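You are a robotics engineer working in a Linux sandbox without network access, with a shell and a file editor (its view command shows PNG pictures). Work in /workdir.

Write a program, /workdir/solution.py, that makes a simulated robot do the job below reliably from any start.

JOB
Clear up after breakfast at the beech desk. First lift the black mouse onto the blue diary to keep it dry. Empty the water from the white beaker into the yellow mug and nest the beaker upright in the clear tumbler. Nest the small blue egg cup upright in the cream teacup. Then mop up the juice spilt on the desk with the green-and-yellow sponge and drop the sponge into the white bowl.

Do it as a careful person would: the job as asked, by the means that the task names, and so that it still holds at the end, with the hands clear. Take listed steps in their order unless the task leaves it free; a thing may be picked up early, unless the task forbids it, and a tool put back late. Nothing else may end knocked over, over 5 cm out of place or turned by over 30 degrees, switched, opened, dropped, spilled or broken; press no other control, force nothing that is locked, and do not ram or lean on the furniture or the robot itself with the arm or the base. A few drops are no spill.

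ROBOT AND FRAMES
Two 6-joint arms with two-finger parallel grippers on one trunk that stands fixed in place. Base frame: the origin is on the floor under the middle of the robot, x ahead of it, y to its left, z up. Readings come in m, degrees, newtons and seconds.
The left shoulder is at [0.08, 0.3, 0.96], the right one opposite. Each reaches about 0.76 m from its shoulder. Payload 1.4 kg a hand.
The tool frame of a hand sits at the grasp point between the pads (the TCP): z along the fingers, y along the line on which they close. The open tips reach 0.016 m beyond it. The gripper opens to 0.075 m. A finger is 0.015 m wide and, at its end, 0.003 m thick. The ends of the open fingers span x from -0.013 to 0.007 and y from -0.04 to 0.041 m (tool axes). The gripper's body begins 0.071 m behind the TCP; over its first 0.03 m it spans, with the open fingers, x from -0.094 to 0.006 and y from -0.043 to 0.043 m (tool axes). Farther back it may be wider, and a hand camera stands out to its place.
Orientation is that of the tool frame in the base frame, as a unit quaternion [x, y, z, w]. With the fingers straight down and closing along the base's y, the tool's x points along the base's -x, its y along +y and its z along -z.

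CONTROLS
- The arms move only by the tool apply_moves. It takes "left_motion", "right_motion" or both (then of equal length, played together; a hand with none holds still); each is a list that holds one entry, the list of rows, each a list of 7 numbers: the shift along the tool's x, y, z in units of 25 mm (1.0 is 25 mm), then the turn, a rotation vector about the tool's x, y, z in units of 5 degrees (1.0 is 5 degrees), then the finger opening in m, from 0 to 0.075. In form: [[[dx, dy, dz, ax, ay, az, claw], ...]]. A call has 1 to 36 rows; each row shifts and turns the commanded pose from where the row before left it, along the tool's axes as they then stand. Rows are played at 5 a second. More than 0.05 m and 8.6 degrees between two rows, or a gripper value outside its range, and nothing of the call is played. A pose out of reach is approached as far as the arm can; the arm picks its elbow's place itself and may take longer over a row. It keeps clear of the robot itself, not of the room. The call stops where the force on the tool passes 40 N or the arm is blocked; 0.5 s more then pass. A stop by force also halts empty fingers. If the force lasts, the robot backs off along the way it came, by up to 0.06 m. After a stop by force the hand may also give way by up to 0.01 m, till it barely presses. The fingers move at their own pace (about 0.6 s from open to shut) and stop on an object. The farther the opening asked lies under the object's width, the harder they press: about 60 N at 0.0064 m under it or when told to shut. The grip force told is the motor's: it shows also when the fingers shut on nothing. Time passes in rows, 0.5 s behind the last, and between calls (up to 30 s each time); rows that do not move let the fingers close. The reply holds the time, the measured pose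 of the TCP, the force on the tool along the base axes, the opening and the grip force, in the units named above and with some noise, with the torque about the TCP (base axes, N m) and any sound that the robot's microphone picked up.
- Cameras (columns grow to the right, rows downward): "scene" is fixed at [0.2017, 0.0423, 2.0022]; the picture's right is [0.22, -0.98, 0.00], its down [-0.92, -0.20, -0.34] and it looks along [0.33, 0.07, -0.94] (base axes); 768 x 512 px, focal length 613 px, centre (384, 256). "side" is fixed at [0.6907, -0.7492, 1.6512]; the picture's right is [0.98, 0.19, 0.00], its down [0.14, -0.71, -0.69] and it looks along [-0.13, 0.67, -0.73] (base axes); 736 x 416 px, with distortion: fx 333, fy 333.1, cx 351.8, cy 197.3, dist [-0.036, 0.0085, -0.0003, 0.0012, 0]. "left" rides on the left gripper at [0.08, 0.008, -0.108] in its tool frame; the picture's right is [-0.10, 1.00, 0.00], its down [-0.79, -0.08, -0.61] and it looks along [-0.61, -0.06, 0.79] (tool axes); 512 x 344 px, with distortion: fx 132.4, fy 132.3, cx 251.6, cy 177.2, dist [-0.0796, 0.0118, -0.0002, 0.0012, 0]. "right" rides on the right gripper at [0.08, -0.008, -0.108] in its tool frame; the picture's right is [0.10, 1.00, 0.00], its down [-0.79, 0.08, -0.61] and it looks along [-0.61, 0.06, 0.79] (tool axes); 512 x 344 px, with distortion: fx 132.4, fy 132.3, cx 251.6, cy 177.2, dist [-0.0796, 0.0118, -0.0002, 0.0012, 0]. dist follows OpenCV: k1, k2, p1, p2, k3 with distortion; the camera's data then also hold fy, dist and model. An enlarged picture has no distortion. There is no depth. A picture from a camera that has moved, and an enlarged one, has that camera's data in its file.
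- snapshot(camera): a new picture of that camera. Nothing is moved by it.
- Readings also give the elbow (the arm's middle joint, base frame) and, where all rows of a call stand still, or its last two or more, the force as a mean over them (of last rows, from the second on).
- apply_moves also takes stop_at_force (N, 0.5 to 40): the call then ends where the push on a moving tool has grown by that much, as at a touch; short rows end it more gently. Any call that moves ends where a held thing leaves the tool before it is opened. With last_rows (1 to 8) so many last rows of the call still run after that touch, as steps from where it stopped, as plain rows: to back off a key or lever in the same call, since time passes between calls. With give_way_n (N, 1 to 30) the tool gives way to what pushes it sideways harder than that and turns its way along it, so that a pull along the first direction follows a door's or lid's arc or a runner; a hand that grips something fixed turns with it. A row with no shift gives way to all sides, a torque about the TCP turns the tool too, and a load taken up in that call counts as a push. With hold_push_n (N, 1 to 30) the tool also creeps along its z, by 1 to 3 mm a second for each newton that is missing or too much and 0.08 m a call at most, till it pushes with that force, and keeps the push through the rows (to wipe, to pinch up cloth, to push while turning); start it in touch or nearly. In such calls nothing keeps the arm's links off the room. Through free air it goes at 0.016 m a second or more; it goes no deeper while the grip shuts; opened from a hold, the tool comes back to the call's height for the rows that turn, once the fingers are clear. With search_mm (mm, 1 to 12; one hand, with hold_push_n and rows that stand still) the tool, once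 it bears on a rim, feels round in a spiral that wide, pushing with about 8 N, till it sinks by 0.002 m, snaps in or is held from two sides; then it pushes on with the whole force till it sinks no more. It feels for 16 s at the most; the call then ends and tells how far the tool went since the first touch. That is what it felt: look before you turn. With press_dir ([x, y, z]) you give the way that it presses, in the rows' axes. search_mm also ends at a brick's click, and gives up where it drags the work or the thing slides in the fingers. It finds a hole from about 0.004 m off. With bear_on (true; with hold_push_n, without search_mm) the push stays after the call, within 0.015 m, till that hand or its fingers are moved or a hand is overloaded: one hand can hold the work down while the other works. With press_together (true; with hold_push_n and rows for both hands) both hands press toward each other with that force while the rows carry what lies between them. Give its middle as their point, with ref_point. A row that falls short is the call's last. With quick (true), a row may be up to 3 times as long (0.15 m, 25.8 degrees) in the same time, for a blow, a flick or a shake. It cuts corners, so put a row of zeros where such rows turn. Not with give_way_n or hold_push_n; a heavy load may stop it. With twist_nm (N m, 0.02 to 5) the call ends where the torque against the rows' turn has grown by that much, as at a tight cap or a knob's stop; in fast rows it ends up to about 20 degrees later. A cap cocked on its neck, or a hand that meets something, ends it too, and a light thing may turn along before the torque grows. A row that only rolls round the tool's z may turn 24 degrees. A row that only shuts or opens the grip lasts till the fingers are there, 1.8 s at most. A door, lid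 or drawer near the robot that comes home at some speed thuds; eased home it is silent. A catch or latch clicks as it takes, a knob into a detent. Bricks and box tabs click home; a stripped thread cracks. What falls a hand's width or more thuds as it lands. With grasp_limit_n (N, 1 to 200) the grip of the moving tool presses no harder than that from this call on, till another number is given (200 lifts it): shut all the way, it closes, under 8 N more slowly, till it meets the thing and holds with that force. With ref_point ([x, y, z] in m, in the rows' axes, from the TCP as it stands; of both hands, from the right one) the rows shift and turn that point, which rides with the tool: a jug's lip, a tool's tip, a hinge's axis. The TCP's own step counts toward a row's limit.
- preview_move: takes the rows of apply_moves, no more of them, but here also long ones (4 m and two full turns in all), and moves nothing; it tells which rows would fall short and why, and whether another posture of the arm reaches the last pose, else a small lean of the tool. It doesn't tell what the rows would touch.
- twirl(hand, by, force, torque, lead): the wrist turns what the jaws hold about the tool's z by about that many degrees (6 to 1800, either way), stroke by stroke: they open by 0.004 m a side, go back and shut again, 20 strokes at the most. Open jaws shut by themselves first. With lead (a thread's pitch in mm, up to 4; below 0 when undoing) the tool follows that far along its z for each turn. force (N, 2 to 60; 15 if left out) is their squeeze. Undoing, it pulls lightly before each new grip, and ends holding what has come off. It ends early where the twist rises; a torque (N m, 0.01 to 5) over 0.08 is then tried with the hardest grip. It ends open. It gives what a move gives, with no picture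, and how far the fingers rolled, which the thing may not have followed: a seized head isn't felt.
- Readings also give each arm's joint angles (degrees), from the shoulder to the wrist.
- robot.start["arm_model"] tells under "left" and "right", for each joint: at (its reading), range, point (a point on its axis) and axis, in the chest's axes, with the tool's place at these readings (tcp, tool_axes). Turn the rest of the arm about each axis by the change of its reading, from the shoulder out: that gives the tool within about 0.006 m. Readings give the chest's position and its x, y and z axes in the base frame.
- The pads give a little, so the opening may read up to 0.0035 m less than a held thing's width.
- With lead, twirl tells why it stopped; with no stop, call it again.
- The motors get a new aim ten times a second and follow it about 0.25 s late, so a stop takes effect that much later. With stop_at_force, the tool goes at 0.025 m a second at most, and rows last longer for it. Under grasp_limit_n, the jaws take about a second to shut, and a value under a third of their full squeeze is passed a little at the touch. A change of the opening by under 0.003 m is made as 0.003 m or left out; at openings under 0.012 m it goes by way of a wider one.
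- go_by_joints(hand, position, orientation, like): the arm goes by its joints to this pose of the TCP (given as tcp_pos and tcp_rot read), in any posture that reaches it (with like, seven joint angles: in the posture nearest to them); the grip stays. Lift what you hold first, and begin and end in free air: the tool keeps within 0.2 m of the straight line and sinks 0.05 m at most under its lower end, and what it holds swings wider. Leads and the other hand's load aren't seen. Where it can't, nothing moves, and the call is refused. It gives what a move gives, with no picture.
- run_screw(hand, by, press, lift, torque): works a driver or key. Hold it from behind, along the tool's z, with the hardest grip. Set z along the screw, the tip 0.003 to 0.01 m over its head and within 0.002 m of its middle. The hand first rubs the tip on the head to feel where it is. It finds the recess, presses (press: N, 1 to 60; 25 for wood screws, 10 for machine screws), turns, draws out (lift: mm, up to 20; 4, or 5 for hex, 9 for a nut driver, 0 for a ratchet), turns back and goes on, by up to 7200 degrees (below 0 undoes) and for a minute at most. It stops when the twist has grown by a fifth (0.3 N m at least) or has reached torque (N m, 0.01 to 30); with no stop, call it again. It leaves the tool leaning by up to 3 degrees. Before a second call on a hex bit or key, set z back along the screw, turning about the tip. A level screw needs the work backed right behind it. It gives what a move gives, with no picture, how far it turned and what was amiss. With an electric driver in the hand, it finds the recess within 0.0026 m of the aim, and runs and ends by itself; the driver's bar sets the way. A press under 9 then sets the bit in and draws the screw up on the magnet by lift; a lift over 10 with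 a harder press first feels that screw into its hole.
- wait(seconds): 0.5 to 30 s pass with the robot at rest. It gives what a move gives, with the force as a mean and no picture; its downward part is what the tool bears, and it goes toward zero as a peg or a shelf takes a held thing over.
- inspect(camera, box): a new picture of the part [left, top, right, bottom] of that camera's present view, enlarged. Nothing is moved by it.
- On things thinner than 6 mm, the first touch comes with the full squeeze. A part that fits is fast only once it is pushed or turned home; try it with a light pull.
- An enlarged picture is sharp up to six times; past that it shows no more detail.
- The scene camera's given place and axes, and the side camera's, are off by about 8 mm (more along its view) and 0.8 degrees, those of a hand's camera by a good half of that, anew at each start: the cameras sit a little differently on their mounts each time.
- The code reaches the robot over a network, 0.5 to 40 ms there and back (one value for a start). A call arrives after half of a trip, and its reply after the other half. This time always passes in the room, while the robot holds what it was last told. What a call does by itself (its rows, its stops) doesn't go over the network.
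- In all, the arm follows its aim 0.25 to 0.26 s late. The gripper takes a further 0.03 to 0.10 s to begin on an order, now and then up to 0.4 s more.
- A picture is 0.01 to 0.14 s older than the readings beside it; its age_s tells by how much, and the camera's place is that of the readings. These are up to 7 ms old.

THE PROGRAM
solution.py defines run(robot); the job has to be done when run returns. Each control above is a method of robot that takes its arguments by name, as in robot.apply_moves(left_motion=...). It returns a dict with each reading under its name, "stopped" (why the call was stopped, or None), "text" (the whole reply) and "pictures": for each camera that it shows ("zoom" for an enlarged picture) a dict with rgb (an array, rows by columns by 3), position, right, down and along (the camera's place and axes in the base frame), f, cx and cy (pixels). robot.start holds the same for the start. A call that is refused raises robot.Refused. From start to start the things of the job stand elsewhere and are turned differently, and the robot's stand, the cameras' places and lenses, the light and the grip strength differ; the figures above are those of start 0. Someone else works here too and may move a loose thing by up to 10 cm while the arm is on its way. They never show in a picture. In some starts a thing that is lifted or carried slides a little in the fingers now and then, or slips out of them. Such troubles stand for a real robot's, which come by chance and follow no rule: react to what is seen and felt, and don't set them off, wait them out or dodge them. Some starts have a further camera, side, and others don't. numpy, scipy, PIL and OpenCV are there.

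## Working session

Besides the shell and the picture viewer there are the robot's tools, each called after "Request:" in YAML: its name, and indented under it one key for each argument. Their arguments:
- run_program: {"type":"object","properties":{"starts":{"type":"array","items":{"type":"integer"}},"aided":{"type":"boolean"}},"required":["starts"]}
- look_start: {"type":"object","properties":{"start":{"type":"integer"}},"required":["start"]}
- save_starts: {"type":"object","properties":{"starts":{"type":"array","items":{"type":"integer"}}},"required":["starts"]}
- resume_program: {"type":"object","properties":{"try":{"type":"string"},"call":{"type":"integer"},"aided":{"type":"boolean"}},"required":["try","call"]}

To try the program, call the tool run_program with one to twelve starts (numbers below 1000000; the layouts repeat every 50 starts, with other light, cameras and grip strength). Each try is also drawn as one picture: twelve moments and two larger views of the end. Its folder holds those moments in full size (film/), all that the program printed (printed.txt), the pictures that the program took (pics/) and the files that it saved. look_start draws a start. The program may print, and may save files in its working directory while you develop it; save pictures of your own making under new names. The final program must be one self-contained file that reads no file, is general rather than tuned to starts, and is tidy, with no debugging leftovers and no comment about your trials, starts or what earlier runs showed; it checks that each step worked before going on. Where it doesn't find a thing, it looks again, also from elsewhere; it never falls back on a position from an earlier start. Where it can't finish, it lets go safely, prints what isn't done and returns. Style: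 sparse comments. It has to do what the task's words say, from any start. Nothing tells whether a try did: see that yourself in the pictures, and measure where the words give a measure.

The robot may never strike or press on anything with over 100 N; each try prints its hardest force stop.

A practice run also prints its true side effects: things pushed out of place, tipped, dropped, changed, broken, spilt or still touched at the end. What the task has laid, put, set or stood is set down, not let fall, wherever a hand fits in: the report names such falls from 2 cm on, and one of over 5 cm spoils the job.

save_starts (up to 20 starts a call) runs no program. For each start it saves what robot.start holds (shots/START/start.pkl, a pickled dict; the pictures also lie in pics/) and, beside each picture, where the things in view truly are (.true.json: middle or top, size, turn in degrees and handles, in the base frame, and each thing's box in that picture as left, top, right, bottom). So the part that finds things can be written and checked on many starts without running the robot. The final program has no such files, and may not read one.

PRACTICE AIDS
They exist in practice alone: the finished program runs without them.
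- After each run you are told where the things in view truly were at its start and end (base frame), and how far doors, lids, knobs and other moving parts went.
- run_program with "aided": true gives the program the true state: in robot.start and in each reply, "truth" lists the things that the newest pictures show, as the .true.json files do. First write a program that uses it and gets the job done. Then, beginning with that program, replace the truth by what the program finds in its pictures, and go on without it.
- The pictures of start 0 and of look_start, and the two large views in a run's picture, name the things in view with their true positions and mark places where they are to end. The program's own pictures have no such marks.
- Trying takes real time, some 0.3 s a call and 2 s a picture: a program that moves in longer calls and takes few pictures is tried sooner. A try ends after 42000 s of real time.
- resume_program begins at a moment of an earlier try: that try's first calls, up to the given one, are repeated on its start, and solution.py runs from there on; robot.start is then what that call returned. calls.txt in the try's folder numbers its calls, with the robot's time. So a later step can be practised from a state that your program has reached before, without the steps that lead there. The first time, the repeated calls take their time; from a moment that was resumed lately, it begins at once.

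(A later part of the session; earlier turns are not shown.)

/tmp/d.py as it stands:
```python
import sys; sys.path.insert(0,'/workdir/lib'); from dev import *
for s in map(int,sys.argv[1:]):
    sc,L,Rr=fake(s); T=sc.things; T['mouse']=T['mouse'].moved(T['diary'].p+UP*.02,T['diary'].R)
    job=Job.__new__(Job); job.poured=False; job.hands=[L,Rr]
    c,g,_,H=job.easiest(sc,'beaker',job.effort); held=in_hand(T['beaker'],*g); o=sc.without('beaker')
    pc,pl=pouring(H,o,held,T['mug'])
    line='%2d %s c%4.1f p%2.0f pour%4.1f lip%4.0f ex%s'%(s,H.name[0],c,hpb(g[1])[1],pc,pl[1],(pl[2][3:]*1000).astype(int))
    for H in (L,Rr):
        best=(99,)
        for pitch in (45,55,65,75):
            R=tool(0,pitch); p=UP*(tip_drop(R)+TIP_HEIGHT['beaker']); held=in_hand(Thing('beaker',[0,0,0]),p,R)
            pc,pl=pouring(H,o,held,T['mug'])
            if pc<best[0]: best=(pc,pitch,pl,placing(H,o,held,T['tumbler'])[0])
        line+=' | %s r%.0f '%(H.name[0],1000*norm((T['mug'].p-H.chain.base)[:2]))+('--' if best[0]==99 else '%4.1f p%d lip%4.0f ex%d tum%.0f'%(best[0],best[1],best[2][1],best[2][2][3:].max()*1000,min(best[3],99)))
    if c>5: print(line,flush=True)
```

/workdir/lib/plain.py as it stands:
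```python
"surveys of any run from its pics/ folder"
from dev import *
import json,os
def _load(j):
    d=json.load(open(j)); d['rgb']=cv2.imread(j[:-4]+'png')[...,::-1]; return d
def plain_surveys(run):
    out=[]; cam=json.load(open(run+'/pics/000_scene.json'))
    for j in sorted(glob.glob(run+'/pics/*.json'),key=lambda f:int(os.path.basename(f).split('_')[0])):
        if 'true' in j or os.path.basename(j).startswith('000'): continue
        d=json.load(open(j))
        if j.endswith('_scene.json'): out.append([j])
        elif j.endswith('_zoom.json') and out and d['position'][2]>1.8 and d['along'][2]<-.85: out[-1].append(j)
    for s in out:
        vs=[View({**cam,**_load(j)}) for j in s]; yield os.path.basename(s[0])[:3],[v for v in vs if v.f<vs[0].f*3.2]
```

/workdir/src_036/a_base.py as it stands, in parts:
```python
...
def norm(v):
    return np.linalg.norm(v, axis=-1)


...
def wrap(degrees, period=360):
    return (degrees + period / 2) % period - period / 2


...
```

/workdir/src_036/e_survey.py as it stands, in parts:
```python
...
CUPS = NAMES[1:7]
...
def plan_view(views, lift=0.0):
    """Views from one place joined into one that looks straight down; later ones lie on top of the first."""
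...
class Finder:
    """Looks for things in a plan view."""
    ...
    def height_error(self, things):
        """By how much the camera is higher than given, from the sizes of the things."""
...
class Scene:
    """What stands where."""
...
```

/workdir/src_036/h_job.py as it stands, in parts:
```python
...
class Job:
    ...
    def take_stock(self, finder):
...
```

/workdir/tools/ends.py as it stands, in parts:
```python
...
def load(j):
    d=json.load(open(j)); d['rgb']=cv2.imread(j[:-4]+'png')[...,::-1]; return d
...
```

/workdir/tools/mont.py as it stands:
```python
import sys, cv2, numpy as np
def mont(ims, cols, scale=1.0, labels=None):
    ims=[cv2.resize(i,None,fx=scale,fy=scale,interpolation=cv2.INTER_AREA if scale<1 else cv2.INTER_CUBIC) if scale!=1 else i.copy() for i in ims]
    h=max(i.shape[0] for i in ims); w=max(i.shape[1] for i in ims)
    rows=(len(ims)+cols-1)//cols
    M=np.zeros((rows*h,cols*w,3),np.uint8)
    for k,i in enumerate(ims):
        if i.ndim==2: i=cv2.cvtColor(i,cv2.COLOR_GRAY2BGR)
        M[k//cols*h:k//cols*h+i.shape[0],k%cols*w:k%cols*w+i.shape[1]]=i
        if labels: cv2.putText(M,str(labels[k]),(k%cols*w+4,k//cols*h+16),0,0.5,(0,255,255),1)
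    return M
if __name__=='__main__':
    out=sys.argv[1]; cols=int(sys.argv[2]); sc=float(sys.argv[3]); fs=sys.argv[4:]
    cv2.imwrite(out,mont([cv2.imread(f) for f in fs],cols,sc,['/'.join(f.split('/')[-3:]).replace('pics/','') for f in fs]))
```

Request:
run_program:
  starts: [4035,4042,4012,4007,4033,4019,4021,4026]

```text
start 4035: the program ran to its end; ended at 277 s after 189 calls; force stops 0; side effects: none; picture: runs/042_start4035/film.png
truly, at the start (base frame, m): computer mouse middle [0.644, -0.241, 0.81], turned 11.0 degrees; diary middle [0.525, -0.387, 0.8], turned 2.0 degrees; tape water cup middle [0.596, 0.051, 0.835], turned 102.0 degrees; mug middle [0.5, 0.057, 0.837], turned 84.0 degrees; tumbler middle [0.625, 0.188, 0.836], turned 6.0 degrees; egg cup middle [0.492, -0.111, 0.821], turned 107.0 degrees; teacup middle [0.616, -0.095, 0.821], turned 143.0 degrees; sponge middle [0.648, 0.444, 0.806]; cereal bowl middle [0.64, 0.603, 0.824], turned 178.0 degrees; audio lead middle [0.726, -0.301, 0.792]; keyboard key y middle [0.768, 0.216, 0.817], slid to -0.0 (shut 0.0, open 0.002); keyboard space key middle [0.743, 0.132, 0.818], slid to -0.0 (shut 0.0, open 0.002); keyboard key x middle [0.768, 0.196, 0.817], slid to -0.0 (shut 0.0, open 0.002); keyboard key c middle [0.768, 0.177, 0.818], slid to -0.0 (shut 0.0, open 0.002); keyboard minus key middle [0.751, -0.133, 0.82], slid to -0.0 (shut 0.0, open 0.002); keyboard key v middle [0.768, 0.157, 0.818], slid to -0.0 (shut 0.0, open 0.002)
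truly, at the end (base frame, m): computer mouse middle [0.534, -0.39, 0.83], turned -90.0 degrees; diary middle [0.525, -0.387, 0.8], turned 9.0 degrees; tape water cup middle [0.626, 0.189, 0.847], turned 108.0 degrees; mug middle [0.5, 0.057, 0.837], turned 84.0 degrees; tumbler middle [0.625, 0.188, 0.836], turned 6.0 degrees; egg cup middle [0.626, -0.102, 0.828], turned 115.0 degrees; teacup middle [0.617, -0.095, 0.821], turned 143.0 degrees; sponge middle [0.64, 0.602, 0.83]; cereal bowl middle [0.64, 0.603, 0.824], turned 178.0 degrees; audio lead middle [0.726, -0.301, 0.792]
truly, parts that move: keyboard key y slides from 0 (shut) to 2 (open) mm: -0 at the start, -0 to -0 on the way, -0 at the end; keyboard space key slides from 0 (shut) to 2 (open) mm: -0 at the start, -0 to -0 on the way, -0 at the end; keyboard key x slides from 0 (shut) to 2 (open) mm: -0 at the start, -0 to -0 on the way, -0 at the end; keyboard key c slides from 0 (shut) to 2 (open) mm: -0 at the start, -0 to -0 on the way, -0 at the end; keyboard minus key slides from 0 (shut) to 2 (open) mm: -0 at the start, -0 to -0 on the way, -0 at the end; keyboard key v slides from 0 (shut) to 2 (open) mm: -0 at the start, -0 to -0 on the way, -0 at the end; keyboard plus key slides from 0 (shut) to 2 (open) mm: -0 at the start, -0 to -0 on the way, -0 at the end; keyboard right key slides from 0 (shut) to 2 (open) mm: -0 at the start, -0 to -0 on the way, -0 at the end
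All done.

start 4042: the program ran to its end; ended at 292 s after 227 calls; force stops 0; side effects: none; picture: runs/042_start4042/film.png
truly, at the start (base frame, m): computer mouse middle [0.677, -0.307, 0.81], turned -74.0 degrees; diary middle [0.575, -0.437, 0.8], turned 2.0 degrees; tape water cup middle [0.562, 0.134, 0.835], turned -32.0 degrees; mug middle [0.572, -0.029, 0.837], turned -75.0 degrees; tumbler middle [0.708, 0.202, 0.836], turned -173.0 degrees; egg cup middle [0.535, -0.242, 0.821], turned 48.0 degrees; teacup middle [0.678, -0.168, 0.821], turned -94.0 degrees; sponge middle [0.743, 0.332, 0.806]; cereal bowl middle [0.597, 0.482, 0.824], turned -63.0 degrees; audio lead middle [0.776, -0.351, 0.792]; keyboard minus key middle [0.801, -0.183, 0.82], slid to -0.0 (shut 0.0, open 0.002); keyboard plus key middle [0.801, -0.143, 0.82], slid to -0.0 (shut 0.0, open 0.002); keyboard key y middle [0.818, 0.166, 0.817], slid to -0.0 (shut 0.0, open 0.002)
truly, at the end (base frame, m): computer mouse middle [0.585, -0.438, 0.83], turned -91.0 degrees; diary middle [0.575, -0.437, 0.8], turned 5.0 degrees; tape water cup middle [0.712, 0.202, 0.847], turned -25.0 degrees; mug middle [0.572, -0.029, 0.837], turned -75.0 degrees; tumbler middle [0.708, 0.202, 0.836], turned -173.0 degrees; egg cup middle [0.679, -0.156, 0.828], turned 55.0 degrees; teacup middle [0.678, -0.168, 0.821], turned -94.0 degrees; sponge middle [0.599, 0.483, 0.83]; cereal bowl middle [0.597, 0.482, 0.824], turned -63.0 degrees
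truly, parts that move: keyboard minus key slides from 0 (shut) to 2 (open) mm: -0 at the start, -0 to -0 on the way, -0 at the end; keyboard plus key slides from 0 (shut) to 2 (open) mm: -0 at the start, -0 to -0 on the way, -0 at the end; keyboard key y slides from 0 (shut) to 2 (open) mm: -0 at the start, -0 to -0 on the way, -0 at the end; keyboard key x slides from 0 (shut) to 2 (open) mm: -0 at the start, -0 to -0 on the way, -0 at the end; keyboard key c slides from 0 (shut) to 2 (open) mm: -0 at the start, -0 to -0 on the way, -0 at the end; keyboard space key slides from 0 (shut) to 2 (open) mm: -0 at the start, -0 to -0 on the way, -0 at the end; keyboard key a slides from 0 (shut) to 2 (open) mm: -0 at the start, -0 to -0 on the way, -0 at the end; keyboard key s slides from 0 (shut) to 2 (open) mm: -0 at the start, -0 to -0 on the way, -0 at the end
All done.

start 4012: the program ran to its end; ended at 256 s after 195 calls; force stops 0; side effects: none; picture: runs/042_start4012/film.png
truly, at the start (base frame, m): computer mouse middle [0.64, -0.36, 0.81], turned -90.0 degrees; diary middle [0.525, -0.487, 0.8], turned 2.0 degrees; tape water cup middle [0.577, 0.058, 0.835], turned 0.0 degrees; mug middle [0.514, -0.052, 0.837], turned -142.0 degrees; tumbler middle [0.57, 0.16, 0.836], turned -90.0 degrees; egg cup middle [0.533, -0.33, 0.821], turned 17.0 degrees; teacup middle [0.634, -0.209, 0.821], turned -112.0 degrees; sponge middle [0.676, 0.231, 0.806]; cereal bowl middle [0.535, 0.494, 0.824], turned -17.0 degrees; audio lead middle [0.726, -0.401, 0.792]; keyboard minus key middle [0.751, -0.233, 0.82], slid to -0.0 (shut 0.0, open 0.002); keyboard plus key middle [0.751, -0.193, 0.82], slid to -0.0 (shut 0.0, open 0.002);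 keyboard right key middle [0.779, -0.233, 0.82], slid to -0.0 (shut 0.0, open 0.002); keyboard left key middle [0.779, -0.193, 0.82], slid to -0.0 (shut 0.0, open 0.002); memory stick dock middle [0.76, 0.48, 0.802], turned -90.0 degrees; keyboard key y middle [0.768, 0.116, 0.817], slid to -0.0 (shut 0.0, open 0.002)
truly, at the end (base frame, m): computer mouse middle [0.535, -0.487, 0.83], turned -90.0 degrees; diary middle [0.525, -0.487, 0.8], turned 3.0 degrees; tape water cup middle [0.572, 0.162, 0.847], turned -9.0 degrees; mug middle [0.514, -0.052, 0.837], turned -142.0 degrees; tumbler middle [0.57, 0.16, 0.836], turned -90.0 degrees; egg cup middle [0.64, -0.198, 0.828], turned 31.0 degrees; teacup middle [0.635, -0.209, 0.821], turned -112.0 degrees; sponge middle [0.535, 0.496, 0.83]; cereal bowl middle [0.535, 0.494, 0.824], turned -17.0 degrees
truly, parts that move: keyboard minus key slides from 0 (shut) to 2 (open) mm: -0 at the start, -0 to -0 on the way, -0 at the end; keyboard plus key slides from 0 (shut) to 2 (open) mm: -0 at the start, -0 to -0 on the way, -0 at the end; keyboard right key slides from 0 (shut) to 2 (open) mm: -0 at the start, -0 to -0 on the way, -0 at the end; keyboard left key slides from 0 (shut) to 2 (open) mm: -0 at the start, -0 to -0 on the way, -0 at the end; keyboard key y slides from 0 (shut) to 2 (open) mm: -0 at the start, -0 to -0 on the way, -0 at the end; keyboard down key slides from 0 (shut) to 2 (open) mm: -0 at the start, -0 to -0 on the way, -0 at the end; keyboard up key slides from 0 (shut) to 2 (open) mm: -0 at the start, -0 to -0 on the way, -0 at the end; keyboard key x slides from 0 (shut) to 2 (open) mm: -0 at the start, -0 to -0 on the way, -0 at the end
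All done.

start 4007: the program ran to its end; ended at 273 s after 195 calls; force stops 0; side effects: none; picture: runs/042_start4007/film.png
truly, at the start (base frame, m): computer mouse middle [0.64, -0.26, 0.81], turned -90.0 degrees; diary middle [0.525, -0.387, 0.8], turned 2.0 degrees; tape water cup middle [0.652, 0.035, 0.835], turned 92.0 degrees; mug middle [0.541, 0.036, 0.837], turned -122.0 degrees; tumbler middle [0.552, 0.242, 0.836], turned 113.0 degrees; egg cup middle [0.646, -0.177, 0.821], turned -142.0 degrees; teacup middle [0.501, -0.145, 0.821], turned -81.0 degrees; sponge middle [0.658, 0.264, 0.806]; cereal bowl middle [0.591, 0.58, 0.824], turned 85.0 degrees; audio lead middle [0.726, -0.301, 0.792]; keyboard key y middle [0.768, 0.216, 0.817], slid to -0.0 (shut 0.0, open 0.002); keyboard space key middle [0.743, 0.132, 0.818], slid to -0.0 (shut 0.0, open 0.002); keyboard key x middle [0.768, 0.196, 0.817], slid to -0.0 (shut 0.0, open 0.002); keyboard key c middle [0.768, 0.177, 0.818], slid to -0.0 (shut 0.0, open 0.002); keyboard minus key middle [0.751, -0.133, 0.82], slid to -0.0 (shut 0.0, open 0.002); keyboard key v middle [0.768, 0.157, 0.818], slid to -0.0 (shut 0.0, open 0.002)
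truly, at the end (base frame, m): computer mouse middle [0.536, -0.39, 0.83], turned -82.0 degrees; diary middle [0.525, -0.387, 0.8], turned 11.0 degrees; tape water cup middle [0.554, 0.243, 0.847], turned 118.0 degrees; mug middle [0.541, 0.036, 0.837], turned -122.0 degrees; tumbler middle [0.552, 0.242, 0.836], turned 113.0 degrees; egg cup middle [0.499, -0.132, 0.828], turned -144.0 degrees; teacup middle [0.501, -0.145, 0.821], turned -81.0 degrees; sponge middle [0.591, 0.581, 0.83]; cereal bowl middle [0.591, 0.58, 0.824], turned 85.0 degrees
truly, parts that move: keyboard key y slides from 0 (shut) to 2 (open) mm: -0 at the start, -0 to -0 on the way, -0 at the end; keyboard space key slides from 0 (shut) to 2 (open) mm: -0 at the start, -0 to -0 on the way, -0 at the end; keyboard key x slides from 0 (shut) to 2 (open) mm: -0 at the start, -0 to -0 on the way, -0 at the end; keyboard key c slides from 0 (shut) to 2 (open) mm: -0 at the start, -0 to -0 on the way, -0 at the end; keyboard minus key slides from 0 (shut) to 2 (open) mm: -0 at the start, -0 to -0 on the way, -0 at the end; keyboard key v slides from 0 (shut) to 2 (open) mm: -0 at the start, -0 to -0 on the way, -0 at the end; keyboard plus key slides from 0 (shut) to 2 (open) mm: -0 at the start, -0 to -0 on the way, -0 at the end; keyboard right key slides from 0 (shut) to 2 (open) mm: -0 at the start, -0 to -0 on the way, -0 at the end
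All done.

start 4033: the program ran to its end; ended at 275 s after 197 calls; force stops 0; side effects: none; picture: runs/042_start4033/film.png
truly, at the start (base frame, m): computer mouse middle [0.64, -0.31, 0.81], turned -90.0 degrees; diary middle [0.525, -0.437, 0.8], turned 2.0 degrees; tape water cup middle [0.621, 0.114, 0.835], turned 98.0 degrees; mug middle [0.51, -0.022, 0.837], turned -17.0 degrees; tumbler middle [0.519, 0.118, 0.836], turned -22.0 degrees; egg cup middle [0.483, -0.273, 0.821], turned -102.0 degrees; teacup middle [0.632, -0.192, 0.821], turned -77.0 degrees; sponge middle [0.686, 0.287, 0.806]; cereal bowl middle [0.601, 0.582, 0.824], turned 89.0 degrees; audio lead middle [0.726, -0.351, 0.792]; keyboard minus key middle [0.751, -0.183, 0.82], slid to -0.0 (shut 0.0, open 0.002); keyboard plus key middle [0.751, -0.143, 0.82], slid to -0.0 (shut 0.0, open 0.002); keyboard right key middle [0.779, -0.183, 0.82], slid to -0.0 (shut 0.0, open 0.002); keyboard key y middle [0.768, 0.166, 0.817], slid to -0.0 (shut 0.0, open 0.002); keyboard key x middle [0.768, 0.146, 0.817], slid to -0.0 (shut 0.0, open 0.002); keyboard left key middle [0.779, -0.143, 0.82], slid to -0.0 (shut 0.0, open 0.002)
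truly, at the end (base frame, m): computer mouse middle [0.534, -0.438, 0.83], turned -91.0 degrees; diary middle [0.525, -0.437, 0.8], turned 6.0 degrees; tape water cup middle [0.522, 0.117, 0.847], turned 107.0 degrees; mug middle [0.51, -0.022, 0.837], turned -17.0 degrees; tumbler middle [0.519, 0.118, 0.836], turned -21.0 degrees; egg cup middle [0.63, -0.18, 0.828], turned -95.0 degrees; teacup middle [0.632, -0.191, 0.821], turned -77.0 degrees; sponge middle [0.603, 0.582, 0.831]; cereal bowl middle [0.601, 0.582, 0.824], turned 89.0 degrees
truly, parts that move: keyboard minus key slides from 0 (shut) to 2 (open) mm: -0 at the start, -0 to -0 on the way, -0 at the end; keyboard plus key slides from 0 (shut) to 2 (open) mm: -0 at the start, -0 to -0 on the way, -0 at the end; keyboard right key slides from 0 (shut) to 2 (open) mm: -0 at the start, -0 to -0 on the way, -0 at the end; keyboard key y slides from 0 (shut) to 2 (open) mm: -0 at the start, -0 to -0 on the way, -0 at the end; keyboard key x slides from 0 (shut) to 2 (open) mm: -0 at the start, -0 to -0 on the way, -0 at the end; keyboard left key slides from 0 (shut) to 2 (open) mm: -0 at the start, -0 to -0 on the way, -0 at the end; keyboard down key slides from 0 (shut) to 2 (open) mm: -0 at the start, -0 to -0 on the way, -0 at the end; keyboard up key slides from 0 (shut) to 2 (open) mm: -0 at the start, -0 to -0 on the way, -0 at the end
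All done.

start 4019: the program ran to its end; ended at 237 s after 176 calls; force stops 0; side effects: none; picture: runs/042_start4019/film.png
truly, at the start (base frame, m): computer mouse middle [0.6, -0.222, 0.81], turned 97.0 degrees; diary middle [0.525, -0.387, 0.8], turned 2.0 degrees; tape water cup middle [0.657, 0.196, 0.835], turned -109.0 degrees; mug middle [0.501, 0.113, 0.837], turned -79.0 degrees; tumbler middle [0.531, 0.251, 0.836], turned -76.0 degrees; egg cup middle [0.489, -0.205, 0.821], turned 176.0 degrees; teacup middle [0.601, -0.121, 0.821], turned 174.0 degrees; sponge middle [0.661, 0.332, 0.806]; cereal bowl middle [0.613, 0.635, 0.824], turned -15.0 degrees; audio lead middle [0.726, -0.301, 0.792]; keyboard key y middle [0.768, 0.216, 0.817], slid to -0.0 (shut 0.0, open 0.002); keyboard space key middle [0.743, 0.132, 0.818], slid to -0.0 (shut 0.0, open 0.002); keyboard key x middle [0.768, 0.196, 0.817], slid to -0.0 (shut 0.0, open 0.002); keyboard key c middle [0.768, 0.177, 0.818], slid to -0.0 (shut 0.0, open 0.002); keyboard minus key middle [0.751, -0.133, 0.82], slid to -0.0 (shut 0.0, open 0.002); keyboard key v middle [0.768, 0.157, 0.818], slid to -0.0 (shut 0.0, open 0.002)
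truly, at the end (base frame, m): computer mouse middle [0.534, -0.386, 0.83], turned 90.0 degrees; diary middle [0.525, -0.387, 0.8], turned 2.0 degrees; tape water cup middle [0.533, 0.251, 0.847], turned -63.0 degrees; mug middle [0.501, 0.113, 0.837], turned -79.0 degrees; tumbler middle [0.531, 0.251, 0.836], turned -76.0 degrees; egg cup middle [0.613, -0.122, 0.828], turned -177.0 degrees; teacup middle [0.601, -0.121, 0.821], turned 174.0 degrees; sponge middle [0.617, 0.638, 0.831]; cereal bowl middle [0.613, 0.635, 0.824], turned -15.0 degrees
truly, parts that move: keyboard key y slides from 0 (shut) to 2 (open) mm: -0 at the start, -0 to -0 on the way, -0 at the end; keyboard space key slides from 0 (shut) to 2 (open) mm: -0 at the start, -0 to -0 on the way, -0 at the end; keyboard key x slides from 0 (shut) to 2 (open) mm: -0 at the start, -0 to -0 on the way, -0 at the end; keyboard key c slides from 0 (shut) to 2 (open) mm: -0 at the start, -0 to -0 on the way, -0 at the end; keyboard minus key slides from 0 (shut) to 2 (open) mm: -0 at the start, -0 to -0 on the way, -0 at the end; keyboard key v slides from 0 (shut) to 2 (open) mm: -0 at the start, -0 to -0 on the way, -0 at the end; keyboard plus key slides from 0 (shut) to 2 (open) mm: -0 at the start, -0 to -0 on the way, -0 at the end; keyboard right key slides from 0 (shut) to 2 (open) mm: -0 at the start, -0 to -0 on the way, -0 at the end
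All done.

start 4021: the program ran to its end; ended at 234 s after 174 calls; force stops 0; side effects: none; picture: runs/042_start4021/film.png
truly, at the start (base frame, m): computer mouse middle [0.608, -0.302, 0.81], turned 36.0 degrees; diary middle [0.525, -0.437, 0.8], turned 2.0 degrees; tape water cup middle [0.598, 0.116, 0.835], turned 84.0 degrees; mug middle [0.563, -0.022, 0.837], turned -7.0 degrees; tumbler middle [0.499, 0.162, 0.836], turned -161.0 degrees; egg cup middle [0.505, -0.259, 0.821], turned -98.0 degrees; teacup middle [0.55, -0.149, 0.821], turned 163.0 degrees; sponge middle [0.675, 0.342, 0.806]; cereal bowl middle [0.561, 0.471, 0.824], turned 88.0 degrees; audio lead middle [0.726, -0.351, 0.792]; keyboard minus key middle [0.751, -0.183, 0.82], slid to -0.0 (shut 0.0, open 0.002); keyboard plus key middle [0.751, -0.143, 0.82], slid to -0.0 (shut 0.0, open 0.002); keyboard key y middle [0.768, 0.166, 0.817], slid to -0.0 (shut 0.0, open 0.002); keyboard right key middle [0.779, -0.183, 0.82], slid to -0.0 (shut 0.0, open 0.002); keyboard key x middle [0.768, 0.146, 0.817], slid to -0.0 (shut 0.0, open 0.002); keyboard space key middle [0.743, 0.082, 0.818], slid to -0.0 (shut 0.0, open 0.002)
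truly, at the end (base frame, m): computer mouse middle [0.534, -0.438, 0.83], turned 89.0 degrees; diary middle [0.525, -0.437, 0.8], turned 6.0 degrees; tape water cup middle [0.501, 0.161, 0.847], turned 56.0 degrees; mug middle [0.563, -0.022, 0.837], turned -7.0 degrees; tumbler middle [0.499, 0.162, 0.836], turned -161.0 degrees; egg cup middle [0.562, -0.153, 0.828], turned -85.0 degrees; teacup middle [0.55, -0.149, 0.821], turned 163.0 degrees; sponge middle [0.561, 0.472, 0.83]; cereal bowl middle [0.561, 0.471, 0.824], turned 88.0 degrees
truly, parts that move: keyboard minus key slides from 0 (shut) to 2 (open) mm: -0 at the start, -0 to -0 on the way, -0 at the end; keyboard plus key slides from 0 (shut) to 2 (open) mm: -0 at the start, -0 to -0 on the way, -0 at the end; keyboard key y slides from 0 (shut) to 2 (open) mm: -0 at the start, -0 to -0 on the way, -0 at the end; keyboard right key slides from 0 (shut) to 2 (open) mm: -0 at the start, -0 to -0 on the way, -0 at the end; keyboard key x slides from 0 (shut) to 2 (open) mm: -0 at the start, -0 to -0 on the way, -0 at the end; keyboard space key slides from 0 (shut) to 2 (open) mm: -0 at the start, -0 to -0 on the way, -0 at the end; keyboard left key slides from 0 (shut) to 2 (open) mm: -0 at the start, -0 to -0 on the way, -0 at the end; keyboard down key slides from 0 (shut) to 2 (open) mm: -0 at the start, -0 to -0 on the way, -0 at the end
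All done.

start 4026: the program ran to its end; ended at 285 s after 212 calls; force stops 0; side effects: none; picture: runs/042_start4026/film.png
truly, at the start (base frame, m): computer mouse middle [0.651, -0.284, 0.81], turned -165.0 degrees; diary middle [0.525, -0.437, 0.8], turned 2.0 degrees; tape water cup middle [0.656, 0.179, 0.835], turned 33.0 degrees; mug middle [0.59, -0.013, 0.837], turned 147.0 degrees; tumbler middle [0.546, 0.127, 0.836], turned 74.0 degrees; egg cup middle [0.552, -0.315, 0.821], turned 110.0 degrees; teacup middle [0.503, -0.16, 0.821], turned 102.0 degrees; sponge middle [0.701, 0.409, 0.806]; cereal bowl middle [0.581, 0.584, 0.824], turned 174.0 degrees; audio lead middle [0.726, -0.351, 0.792]; keyboard minus key middle [0.751, -0.183, 0.82], slid to -0.0 (shut 0.0, open 0.002); keyboard plus key middle [0.751, -0.143, 0.82], slid to -0.0 (shut 0.0, open 0.002); keyboard key y middle [0.768, 0.166, 0.817], slid to -0.0 (shut 0.0, open 0.002); keyboard right key middle [0.779, -0.183, 0.82], slid to -0.0 (shut 0.0, open 0.002); keyboard key x middle [0.768, 0.146, 0.817], slid to -0.0 (shut 0.0, open 0.002); keyboard space key middle [0.743, 0.082, 0.818], slid to -0.0 (shut 0.0, open 0.002)
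truly, at the end (base frame, m): computer mouse middle [0.534, -0.44, 0.83], turned -90.0 degrees; diary middle [0.525, -0.437, 0.8], turned 10.0 degrees; tape water cup middle [0.55, 0.126, 0.847], turned 64.0 degrees; mug middle [0.59, -0.013, 0.837], turned 147.0 degrees; tumbler middle [0.546, 0.127, 0.836], turned 74.0 degrees; egg cup middle [0.505, -0.172, 0.828], turned 127.0 degrees; teacup middle [0.503, -0.16, 0.821], turned 102.0 degrees; sponge middle [0.583, 0.585, 0.831]; cereal bowl middle [0.581, 0.584, 0.824], turned 174.0 degrees
truly, parts that move: keyboard minus key slides from 0 (shut) to 2 (open) mm: -0 at the start, -0 to -0 on the way, -0 at the end; keyboard plus key slides from 0 (shut) to 2 (open) mm: -0 at the start, -0 to -0 on the way, -0 at the end; keyboard key y slides from 0 (shut) to 2 (open) mm: -0 at the start, -0 to -0 on the way, -0 at the end; keyboard right key slides from 0 (shut) to 2 (open) mm: -0 at the start, -0 to -0 on the way, -0 at the end; keyboard key x slides from 0 (shut) to 2 (open) mm: -0 at the start, -0 to -0 on the way, -0 at the end; keyboard space key slides from 0 (shut) to 2 (open) mm: -0 at the start, -0 to -0 on the way, -0 at the end; keyboard left key slides from 0 (shut) to 2 (open) mm: -0 at the start, -0 to -0 on the way, -0 at the end; keyboard down key slides from 0 (shut) to 2 (open) mm: -0 at the start, -0 to -0 on the way, -0 at the end
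All done.
```

```bash
cd /workdir; export OMP_NUM_THREADS=1; python3 tools/ends.py runs/042_*; python3 tools/splashstat.py runs/042_* | tail -8; cmp solution.py exp/solution_036.py && echo same
```

```text
042_4007 t l? 0.7 mug [0.54  0.051]
042_4012 t l? 11.7 mug [ 0.533 -0.035]
042_4019 t l? 3.1 mug [0.503 0.132]
042_4021 t l? 7.1 mug [ 0.543 -0.025]
042_4026 t l? 0.5 mug [ 0.615 -0.021]
042_4033 t l? 3.6 mug [ 0.497 -0.007]
042_4035 t l? 0.0 mug [0.491 0.035]
042_4042 t l? 13.1 mug [ 0.561 -0.019]
same
```

View /workdir/view/a.png

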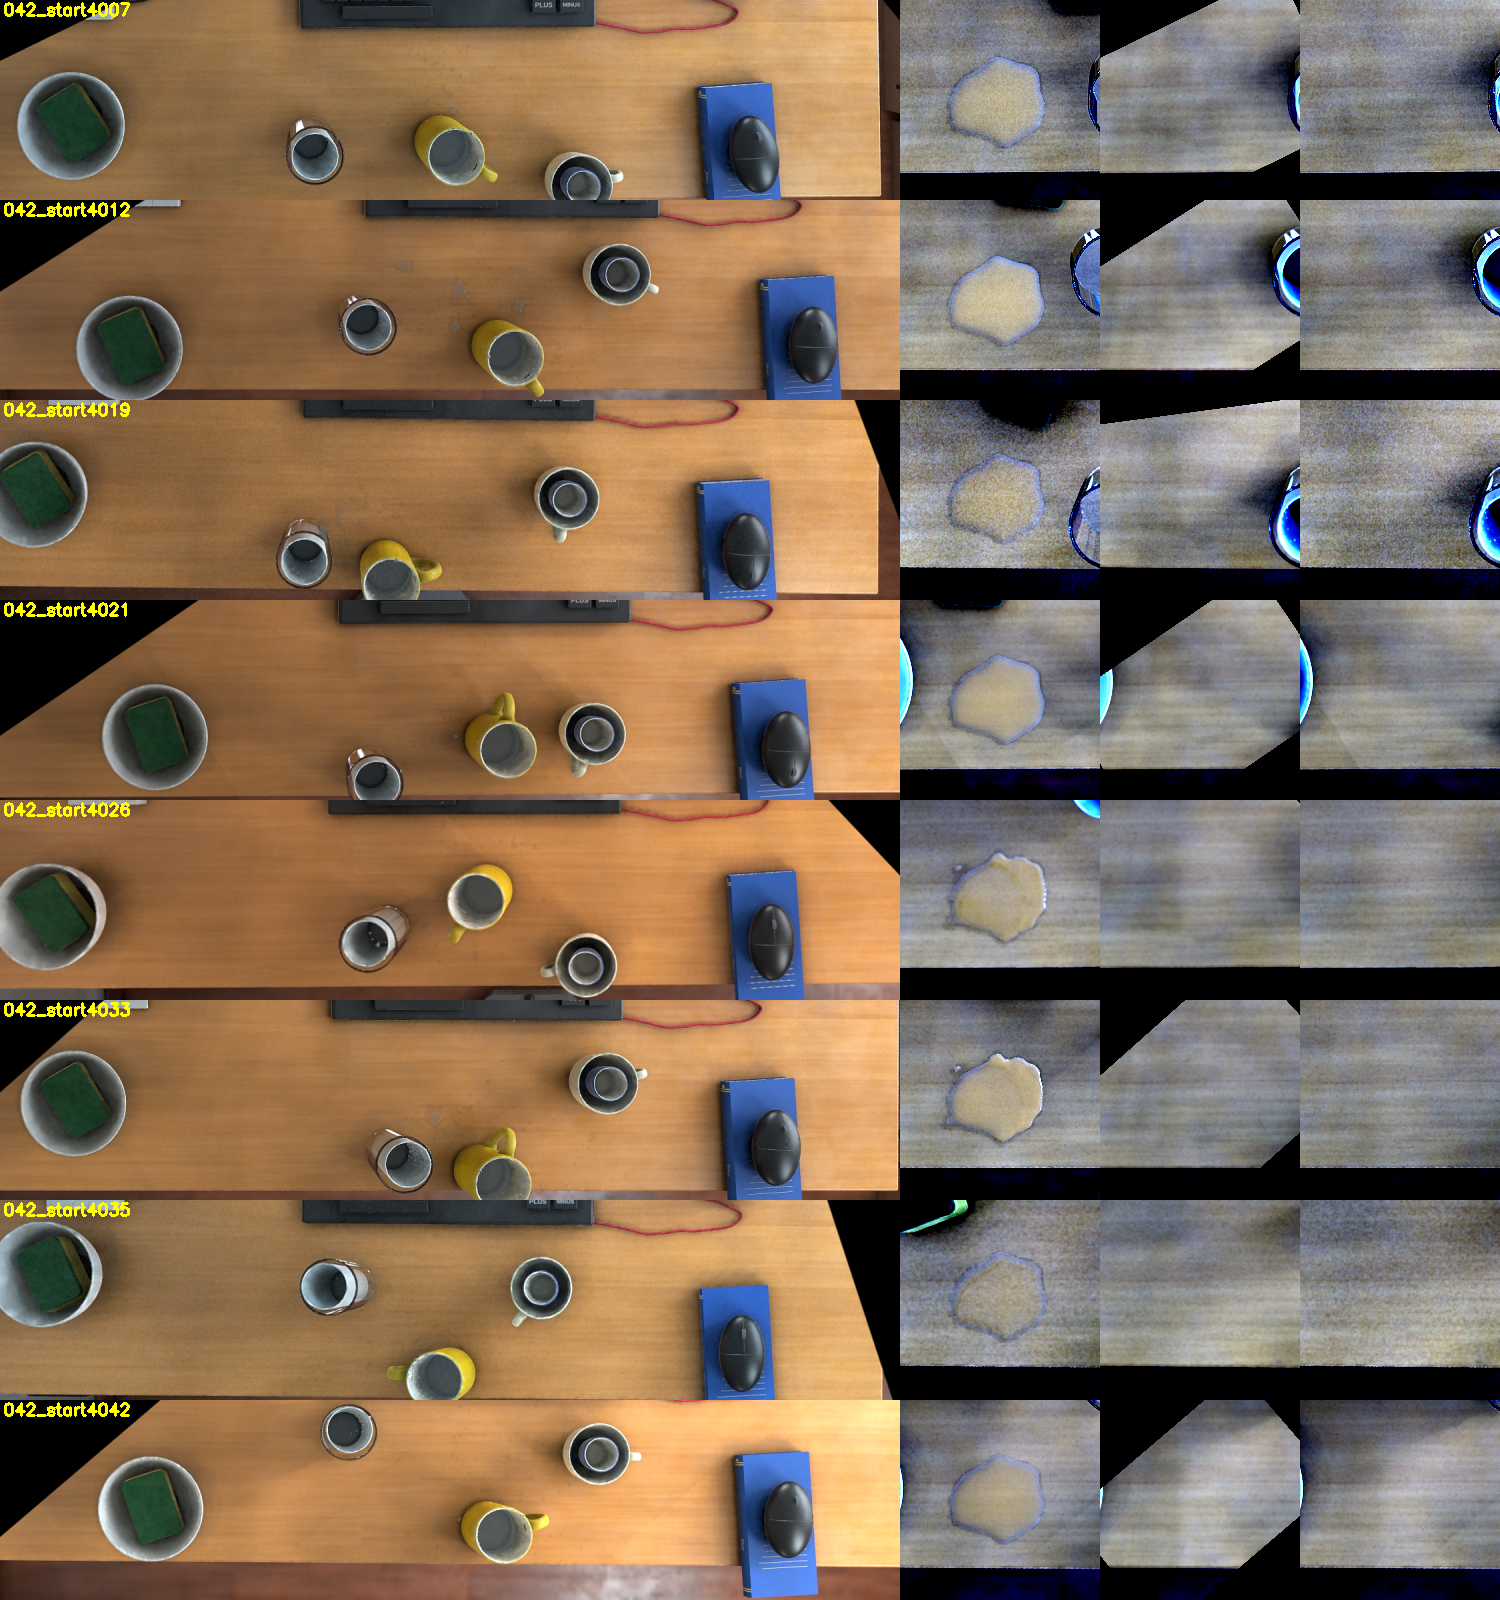

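```bash
cd /workdir && ls runs/042_start4042; head -c 900 runs/042_start4042/calls.txt; echo; for r in runs/041_* runs/042_*; do echo "$r limits: $(grep -o 'grasp_limit_n[^,)}]*' $r/calls.txt | grep -o '[0-9.]*$' | tr '\n' ' ') | stops: $(grep -ciE 'left the tool|stopp|thud|slip|refus' $r/calls.txt) | scene snaps: $(grep -c snapshot $r/calls.txt)"; done
```

```text
calls.txt
film
film.png
pics
printed.txt
solution.py
1 1.8 s apply_moves
2 3.5 s apply_moves
3 3.5 s snapshot
4 3.6 s inspect
5 3.6 s inspect
6 3.6 s inspect
7 3.7 s inspect
8 3.7 s inspect
9 3.8 s inspect
10 3.8 s inspect
11 3.8 s inspect
12 11.7 s apply_moves
13 11.8 s inspect
14 13.8 s apply_moves
15 13.8 s inspect
16 16.7 s apply_moves
17 19.0 s apply_moves
18 19.1 s inspect
19 21.1 s apply_moves
20 21.2 s inspect
21 24.1 s apply_moves
22 27.6 s apply_moves
23 27.6 s inspect
24 29.6 s apply_moves
25 29.6 s inspect
26 31.1 s apply_moves
27 31.1 s inspect
28 32.9 s apply_moves
29 32.9 s inspect
30 34.0 s apply_moves
31 35.3 s apply_moves
32 37.4 s apply_moves
33 37.4 s inspect
34 40.7 s apply_moves
35 40.7 s inspect
36 42.8 s apply_moves
37 42.9 s inspect
38 44.8 s apply_moves
39 44.8 s inspect
40 46.2 s apply_moves
41 47.2 s apply_moves
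42 48.3 s apply_moves
43 50.2 s apply_moves
44 53.0 s apply_moves
45 53.0 s snapshot
46 53.0 s inspec
runs/041_start3028 limits:  | stops: 0 | scene snaps: 7
runs/041_start3030 limits:  | stops: 0 | scene snaps: 8
runs/041_start3038 limits:  | stops: 0 | scene snaps: 7
runs/041_start3045 limits:  | stops: 0 | scene snaps: 7
runs/041_start3085 limits:  | stops: 0 | scene snaps: 8
runs/041_start3090 limits:  | stops: 0 | scene snaps: 7
runs/041_start3094 limits:  | stops: 0 | scene snaps: 8
runs/041_start3099 limits:  | stops: 0 | scene snaps: 8
runs/042_start4007 limits:  | stops: 0 | scene snaps: 7
runs/042_start4012 limits:  | stops: 0 | scene snaps: 7
runs/042_start4019 limits:  | stops: 0 | scene snaps: 6
runs/042_start4021 limits:  | stops: 0 | scene snaps: 6
runs/042_start4026 limits:  | stops: 0 | scene snaps: 8
runs/042_start4033 limits:  | stops: 0 | scene snaps: 7
runs/042_start4035 limits:  | stops: 0 | scene snaps: 8
runs/042_start4042 limits:  | stops: 0 | scene snaps: 8
```

View /workdir/runs/042_start4042/film.png

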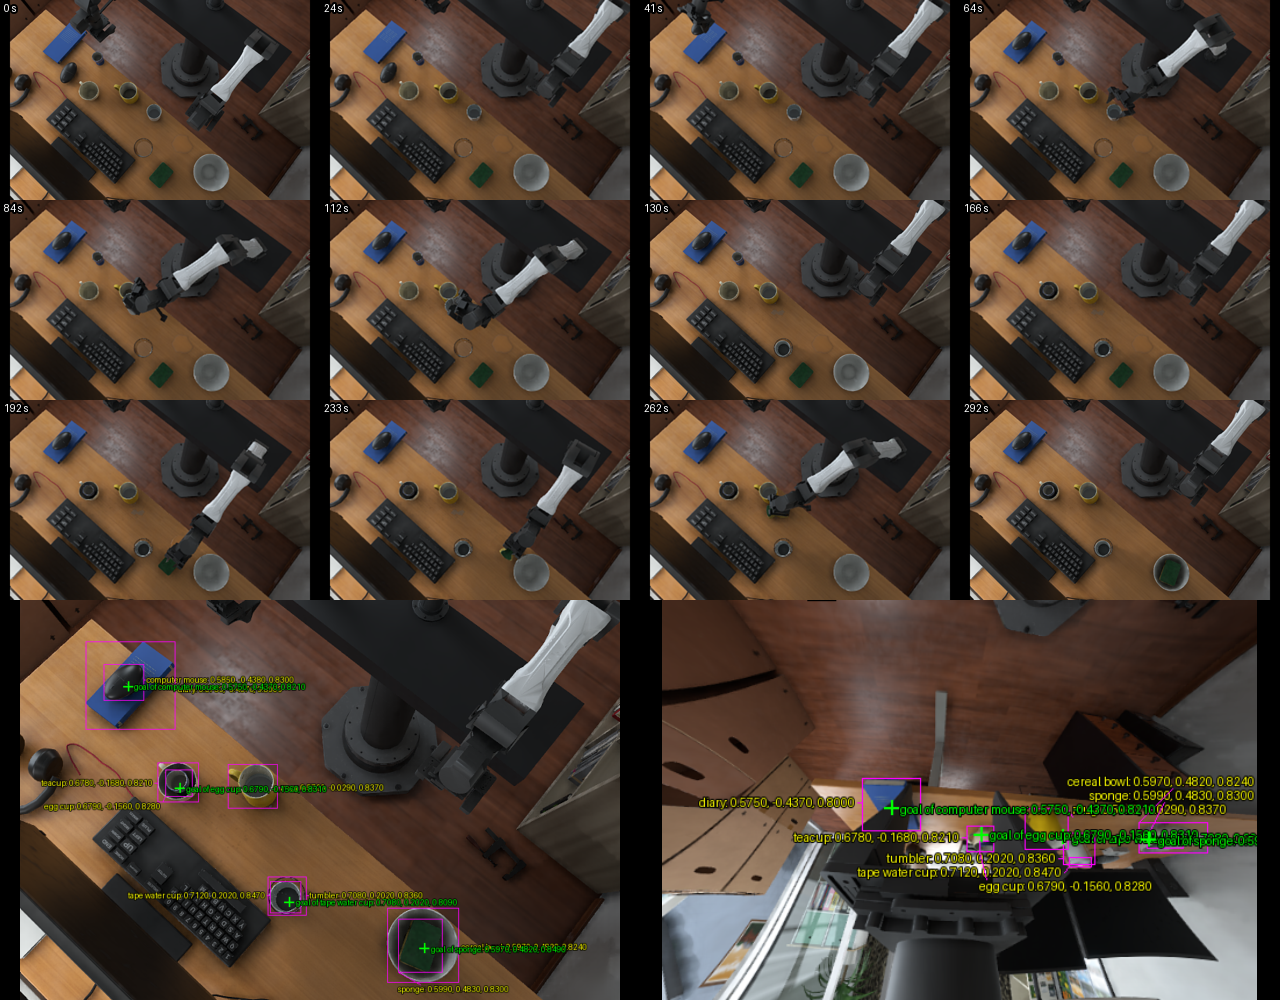

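```bash
cd /workdir && cat lib/plain.py | head -30; cat > tools/between.py <<'EOF'
"what changed between the overhead surveys of plain runs"
import sys; sys.path.insert(0,'/workdir/lib')
from dev import *
from plain import *
for run in sys.argv[1:]:
    job=Job.__new__(Job); job.hands=[]; job.scene=Scene(); job.lift=job.at_first=job.puddle=job.wet=None
    job.plainest=0.25; job.rounds=0; job.doubts=[]; job.splash=[]
    out=[]; before=None
    for views in plain_surveys(run):
        if job.lift is None: job.lift=job.height_error(Finder(plan_view(views)))
        job.take_stock(Finder(plan_view(views,job.lift)))
        now={n:(t.p.copy(),t.yaw,job.scene.hosts.get(n)) for n,t in job.scene.things.items()}
        if before is not None:
            ch=[]
            for n in sorted(set(now)|set(before)):
                if n not in now: ch.append('-'+n)
                elif n not in before: ch.append('+'+n+('>'+now[n][2] if now[n][2] else ''))
                elif now[n][2]!=before[n][2]: ch.append('%s>%s'%(n,now[n][2]))
                else:
                    d=norm((now[n][0]-before[n][0])[:2]); a=0 if n in CUPS else wrap(now[n][1]-before[n][1],180)
                    if d>0.008 or abs(a)>10: ch.append('%s %dmm %d°'%(n,d*1000,a))
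            out.append(', '.join(ch) or '=')
        before=now
    print(run[-4:],' | '.join(out),flush=True)
EOF
export OMP_NUM_THREADS=1; ls -d runs/041_* runs/042_* | timeout 560 xargs -n 2 -P 4 python3 tools/between.py
```

```text
"surveys of any run from its pics/ folder"
from dev import *
import json,os
def _load(j):
    d=json.load(open(j)); d['rgb']=cv2.imread(j[:-4]+'png')[...,::-1]; return d
def plain_surveys(run):
    out=[]; cam=json.load(open(run+'/pics/000_scene.json'))
    for j in sorted(glob.glob(run+'/pics/*.json'),key=lambda f:int(os.path.basename(f).split('_')[0])):
        if 'true' in j or os.path.basename(j).startswith('000'): continue
        d=json.load(open(j))
        if j.endswith('_scene.json'): out.append([j])
        elif j.endswith('_zoom.json') and out and d['position'][2]>1.8 and d['along'][2]<-.85: out[-1].append(j)
    for s in out:
        vs=[View({**cam,**_load(j)}) for j in s]; yield os.path.basename(s[0])[:3],[v for v in vs if v.f<vs[0].f*3.2]Traceback (most recent call last):
  File "/workdir/tools/between.py", line 10, in <module>
    if job.lift is None: job.lift=job.height_error(Finder(plan_view(views)))
                                                          ~~~~~~~~~^^^^^^^
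  File "/tmp/built_1221.py", line 663, in plan_view
    joined, shown = flattened(views[0], lift)
                    ~~~~~~~~~^^^^^^^^^^^^^^^^
  File "/tmp/built_1221.py", line 646, in flattened
    place = view.p + UP * lift
            ^^^^^^
AttributeError: 'str' object has no attribute 'p'
Traceback (most recent call last):
  File "/workdir/tools/between.py", line 10, in <module>
    if job.lift is None: job.lift=job.height_error(Finder(plan_view(views)))
                                                          ~~~~~~~~~^^^^^^^
  File "/tmp/built_1224.py", line 663, in plan_view
    joined, shown = flattened(views[0], lift)
                    ~~~~~~~~~^^^^^^^^^^^^^^^^
  File "/tmp/built_1224.py", line 646, in flattened
    place = view.p + UP * lift
            ^^^^^^
AttributeError: 'str' object has no attribute 'p'
Traceback (most recent call last):
  File "/workdir/tools/between.py", line 10, in <module>
    if job.lift is None: job.lift=job.height_error(Finder(plan_view(views)))
                                                          ~~~~~~~~~^^^^^^^
  File "/tmp/built_1222.py", line 663, in plan_view
    joined, shown = flattened(views[0], lift)
                    ~~~~~~~~~^^^^^^^^^^^^^^^^
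  File "/tmp/built_1222.py", line 646, in flattened
    place = view.p + UP * lift
            ^^^^^^
AttributeError: 'str' object has no attribute 'p'
Traceback (most recent call last):
  File "/workdir/tools/between.py", line 10, in <module>
    if job.lift is None: job.lift=job.height_error(Finder(plan_view(views)))
                                                          ~~~~~~~~~^^^^^^^
  File "/tmp/built_1223.py", line 663, in plan_view
    joined, shown = flattened(views[0], lift)
                    ~~~~~~~~~^^^^^^^^^^^^^^^^
  File "/tmp/built_1223.py", line 646, in flattened
    place = view.p + UP * lift
            ^^^^^^
AttributeError: 'str' object has no attribute 'p'
Traceback (most recent call last):
  File "/workdir/tools/between.py", line 10, in <module>
    if job.lift is None: job.lift=job.height_error(Finder(plan_view(views)))
                                                          ~~~~~~~~~^^^^^^^
  File "/tmp/built_1225.py", line 663, in plan_view
    joined, shown = flattened(views[0], lift)
                    ~~~~~~~~~^^^^^^^^^^^^^^^^
  File "/tmp/built_1225.py", line 646, in flattened
    place = view.p + UP * lift
            ^^^^^^
AttributeError: 'str' object has no attribute 'p'
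Traceback (most recent call last):
  File "/workdir/tools/between.py", line 10, in <module>
    if job.lift is None: job.lift=job.height_error(Finder(plan_view(views)))
                                                          ~~~~~~~~~^^^^^^^
  File "/tmp/built_1226.py", line 663, in plan_view
    joined, shown = flattened(views[0], lift)
                    ~~~~~~~~~^^^^^^^^^^^^^^^^
  File "/tmp/built_1226.py", line 646, in flattened
    place = view.p + UP * lift
            ^^^^^^
AttributeError: 'str' object has no attribute 'p'
Traceback (most recent call last):
  File "/workdir/tools/between.py", line 10, in <module>
    if job.lift is None: job.lift=job.height_error(Finder(plan_view(views)))
                                                          ~~~~~~~~~^^^^^^^
  File "/tmp/built_1228.py", line 663, in plan_view
    joined, shown = flattened(views[0], lift)
                    ~~~~~~~~~^^^^^^^^^^^^^^^^
  File "/tmp/built_1228.py", line 646, in flattened
    place = view.p + UP * lift
            ^^^^^^
AttributeError: 'str' object has no attribute 'p'
Traceback (most recent call last):
  File "/workdir/tools/between.py", line 10, in <module>
    if job.lift is None: job.lift=job.height_error(Finder(plan_view(views)))
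                                                          ~~~~~~~~~^^^^^^^
  File "/tmp/built_1227.py", line 663, in plan_view
    joined, shown = flattened(views[0], lift)
                    ~~~~~~~~~^^^^^^^^^^^^^^^^
  File "/tmp/built_1227.py", line 646, in flattened
    place = view.p + UP * lift
            ^^^^^^
AttributeError: 'str' object has no attribute 'p'
```

```bash
cd /workdir && sed -i 's/for views in plain_surveys/for _,views in plain_surveys/' tools/between.py; export OMP_NUM_THREADS=1; ls -d runs/041_* runs/042_* | timeout 560 xargs -n 2 -P 4 python3 tools/between.py 2>&1 | sort | tail -30; cmp solution.py exp/solution_036.py && cmp solution.py runs/042_start4042/solution.py && echo unchanged
```

```text
3028 mouse>diary | beaker>tumbler | egg cup>teacup | sponge 65mm -47° | -sponge | +sponge>bowl
3030 mouse 15mm 43° | mouse>diary | beaker>tumbler | egg cup>teacup | sponge 100mm -47° | -sponge | +sponge>bowl
3038 mouse>diary | beaker 8mm 0° | beaker>tumbler | egg cup>teacup | -sponge | +sponge>bowl
3045 mouse>diary | beaker>tumbler | egg cup>teacup | sponge 56mm 47° | -sponge | +sponge>bowl
3085 mouse 26mm -67° | mouse>diary | beaker>tumbler | egg cup 58mm 0° | egg cup>teacup | sponge 314mm -20° | sponge>bowl
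3090 mouse 10mm 23° | mouse>diary | beaker>tumbler | egg cup>teacup | -sponge | +sponge>bowl
3094 mouse 23mm -63° | mouse>diary | beaker>tumbler | egg cup>teacup | sponge 35mm -45° | -sponge | +sponge>bowl
3099 mouse>diary | beaker>tumbler | egg cup>teacup | sponge 96mm 62° | -sponge | = | +sponge>bowl
4007 mouse>diary | beaker>tumbler | egg cup>teacup | sponge 62mm 29° | -sponge | +sponge>bowl
4012 mouse>diary | beaker>tumbler | egg cup>teacup | -sponge | = | +sponge>bowl
4019 mouse>diary | beaker>tumbler | egg cup>teacup | -sponge | +sponge>bowl
4021 mouse>diary | beaker>tumbler | egg cup>teacup | -sponge | +sponge>bowl
4026 mouse 20mm 50° | mouse>diary | beaker>tumbler | egg cup>teacup | sponge 62mm 48° | -sponge | +sponge>bowl
4033 mouse>diary | -beaker | +beaker>tumbler | egg cup>teacup | -sponge | +sponge>bowl
4035 mouse 27mm -68° | mouse>diary | beaker>tumbler | egg cup 89mm 0° | egg cup>teacup | -sponge | +sponge>bowl
4042 mouse>diary | beaker>tumbler | egg cup>teacup | sponge 63mm 0° | -sponge | = | +sponge>bowl
unchanged
```

```bash
cd /workdir && cat > tools/before.py <<'EOF'
import sys,glob,json,os,cv2,numpy as np
rows=[]
for run,k in (('041_start3038',2),('042_start4033',2),('041_start3085',4),('042_start4035',4)):
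    fs=sorted(glob.glob('runs/%s/pics/*.json'%run),key=lambda f:int(os.path.basename(f).split('_')[0]))
    fs=[f for f in fs if 'true' not in f and not os.path.basename(f).startswith('000')]
    sc=[i for i,f in enumerate(fs) if f.endswith('_scene.json')]
    hand=[f for f in fs[sc[k-1]:sc[k]] if f.endswith('zoom.json') and json.load(open(f))['position'][2]<1.5]
    print(run,len(hand),[os.path.basename(f)[:3] for f in hand],os.path.basename(fs[sc[k]]))
    ims=[]
    for f in hand[-6:]:
        im=cv2.resize(cv2.imread(f[:-4]+'png'),(300,202)); cv2.putText(im,run[-4:]+' '+os.path.basename(f)[:3],(3,15),0,0.5,(0,255,255),2); ims.append(im)
    ims+=[np.zeros((202,300,3),np.uint8)]*(6-len(ims)); rows.append(np.hstack(ims))
cv2.imwrite('view/b.png',np.vstack(rows))
EOF
python3 tools/before.py
```

```text
041_start3038 3 ['059', '061', '063'] 072_scene.json
042_start4033 7 ['062', '064', '066', '071', '074', '076', '078'] 083_scene.json
041_start3085 2 ['138', '140'] 143_scene.json
042_start4035 2 ['122', '124'] 127_scene.json
```

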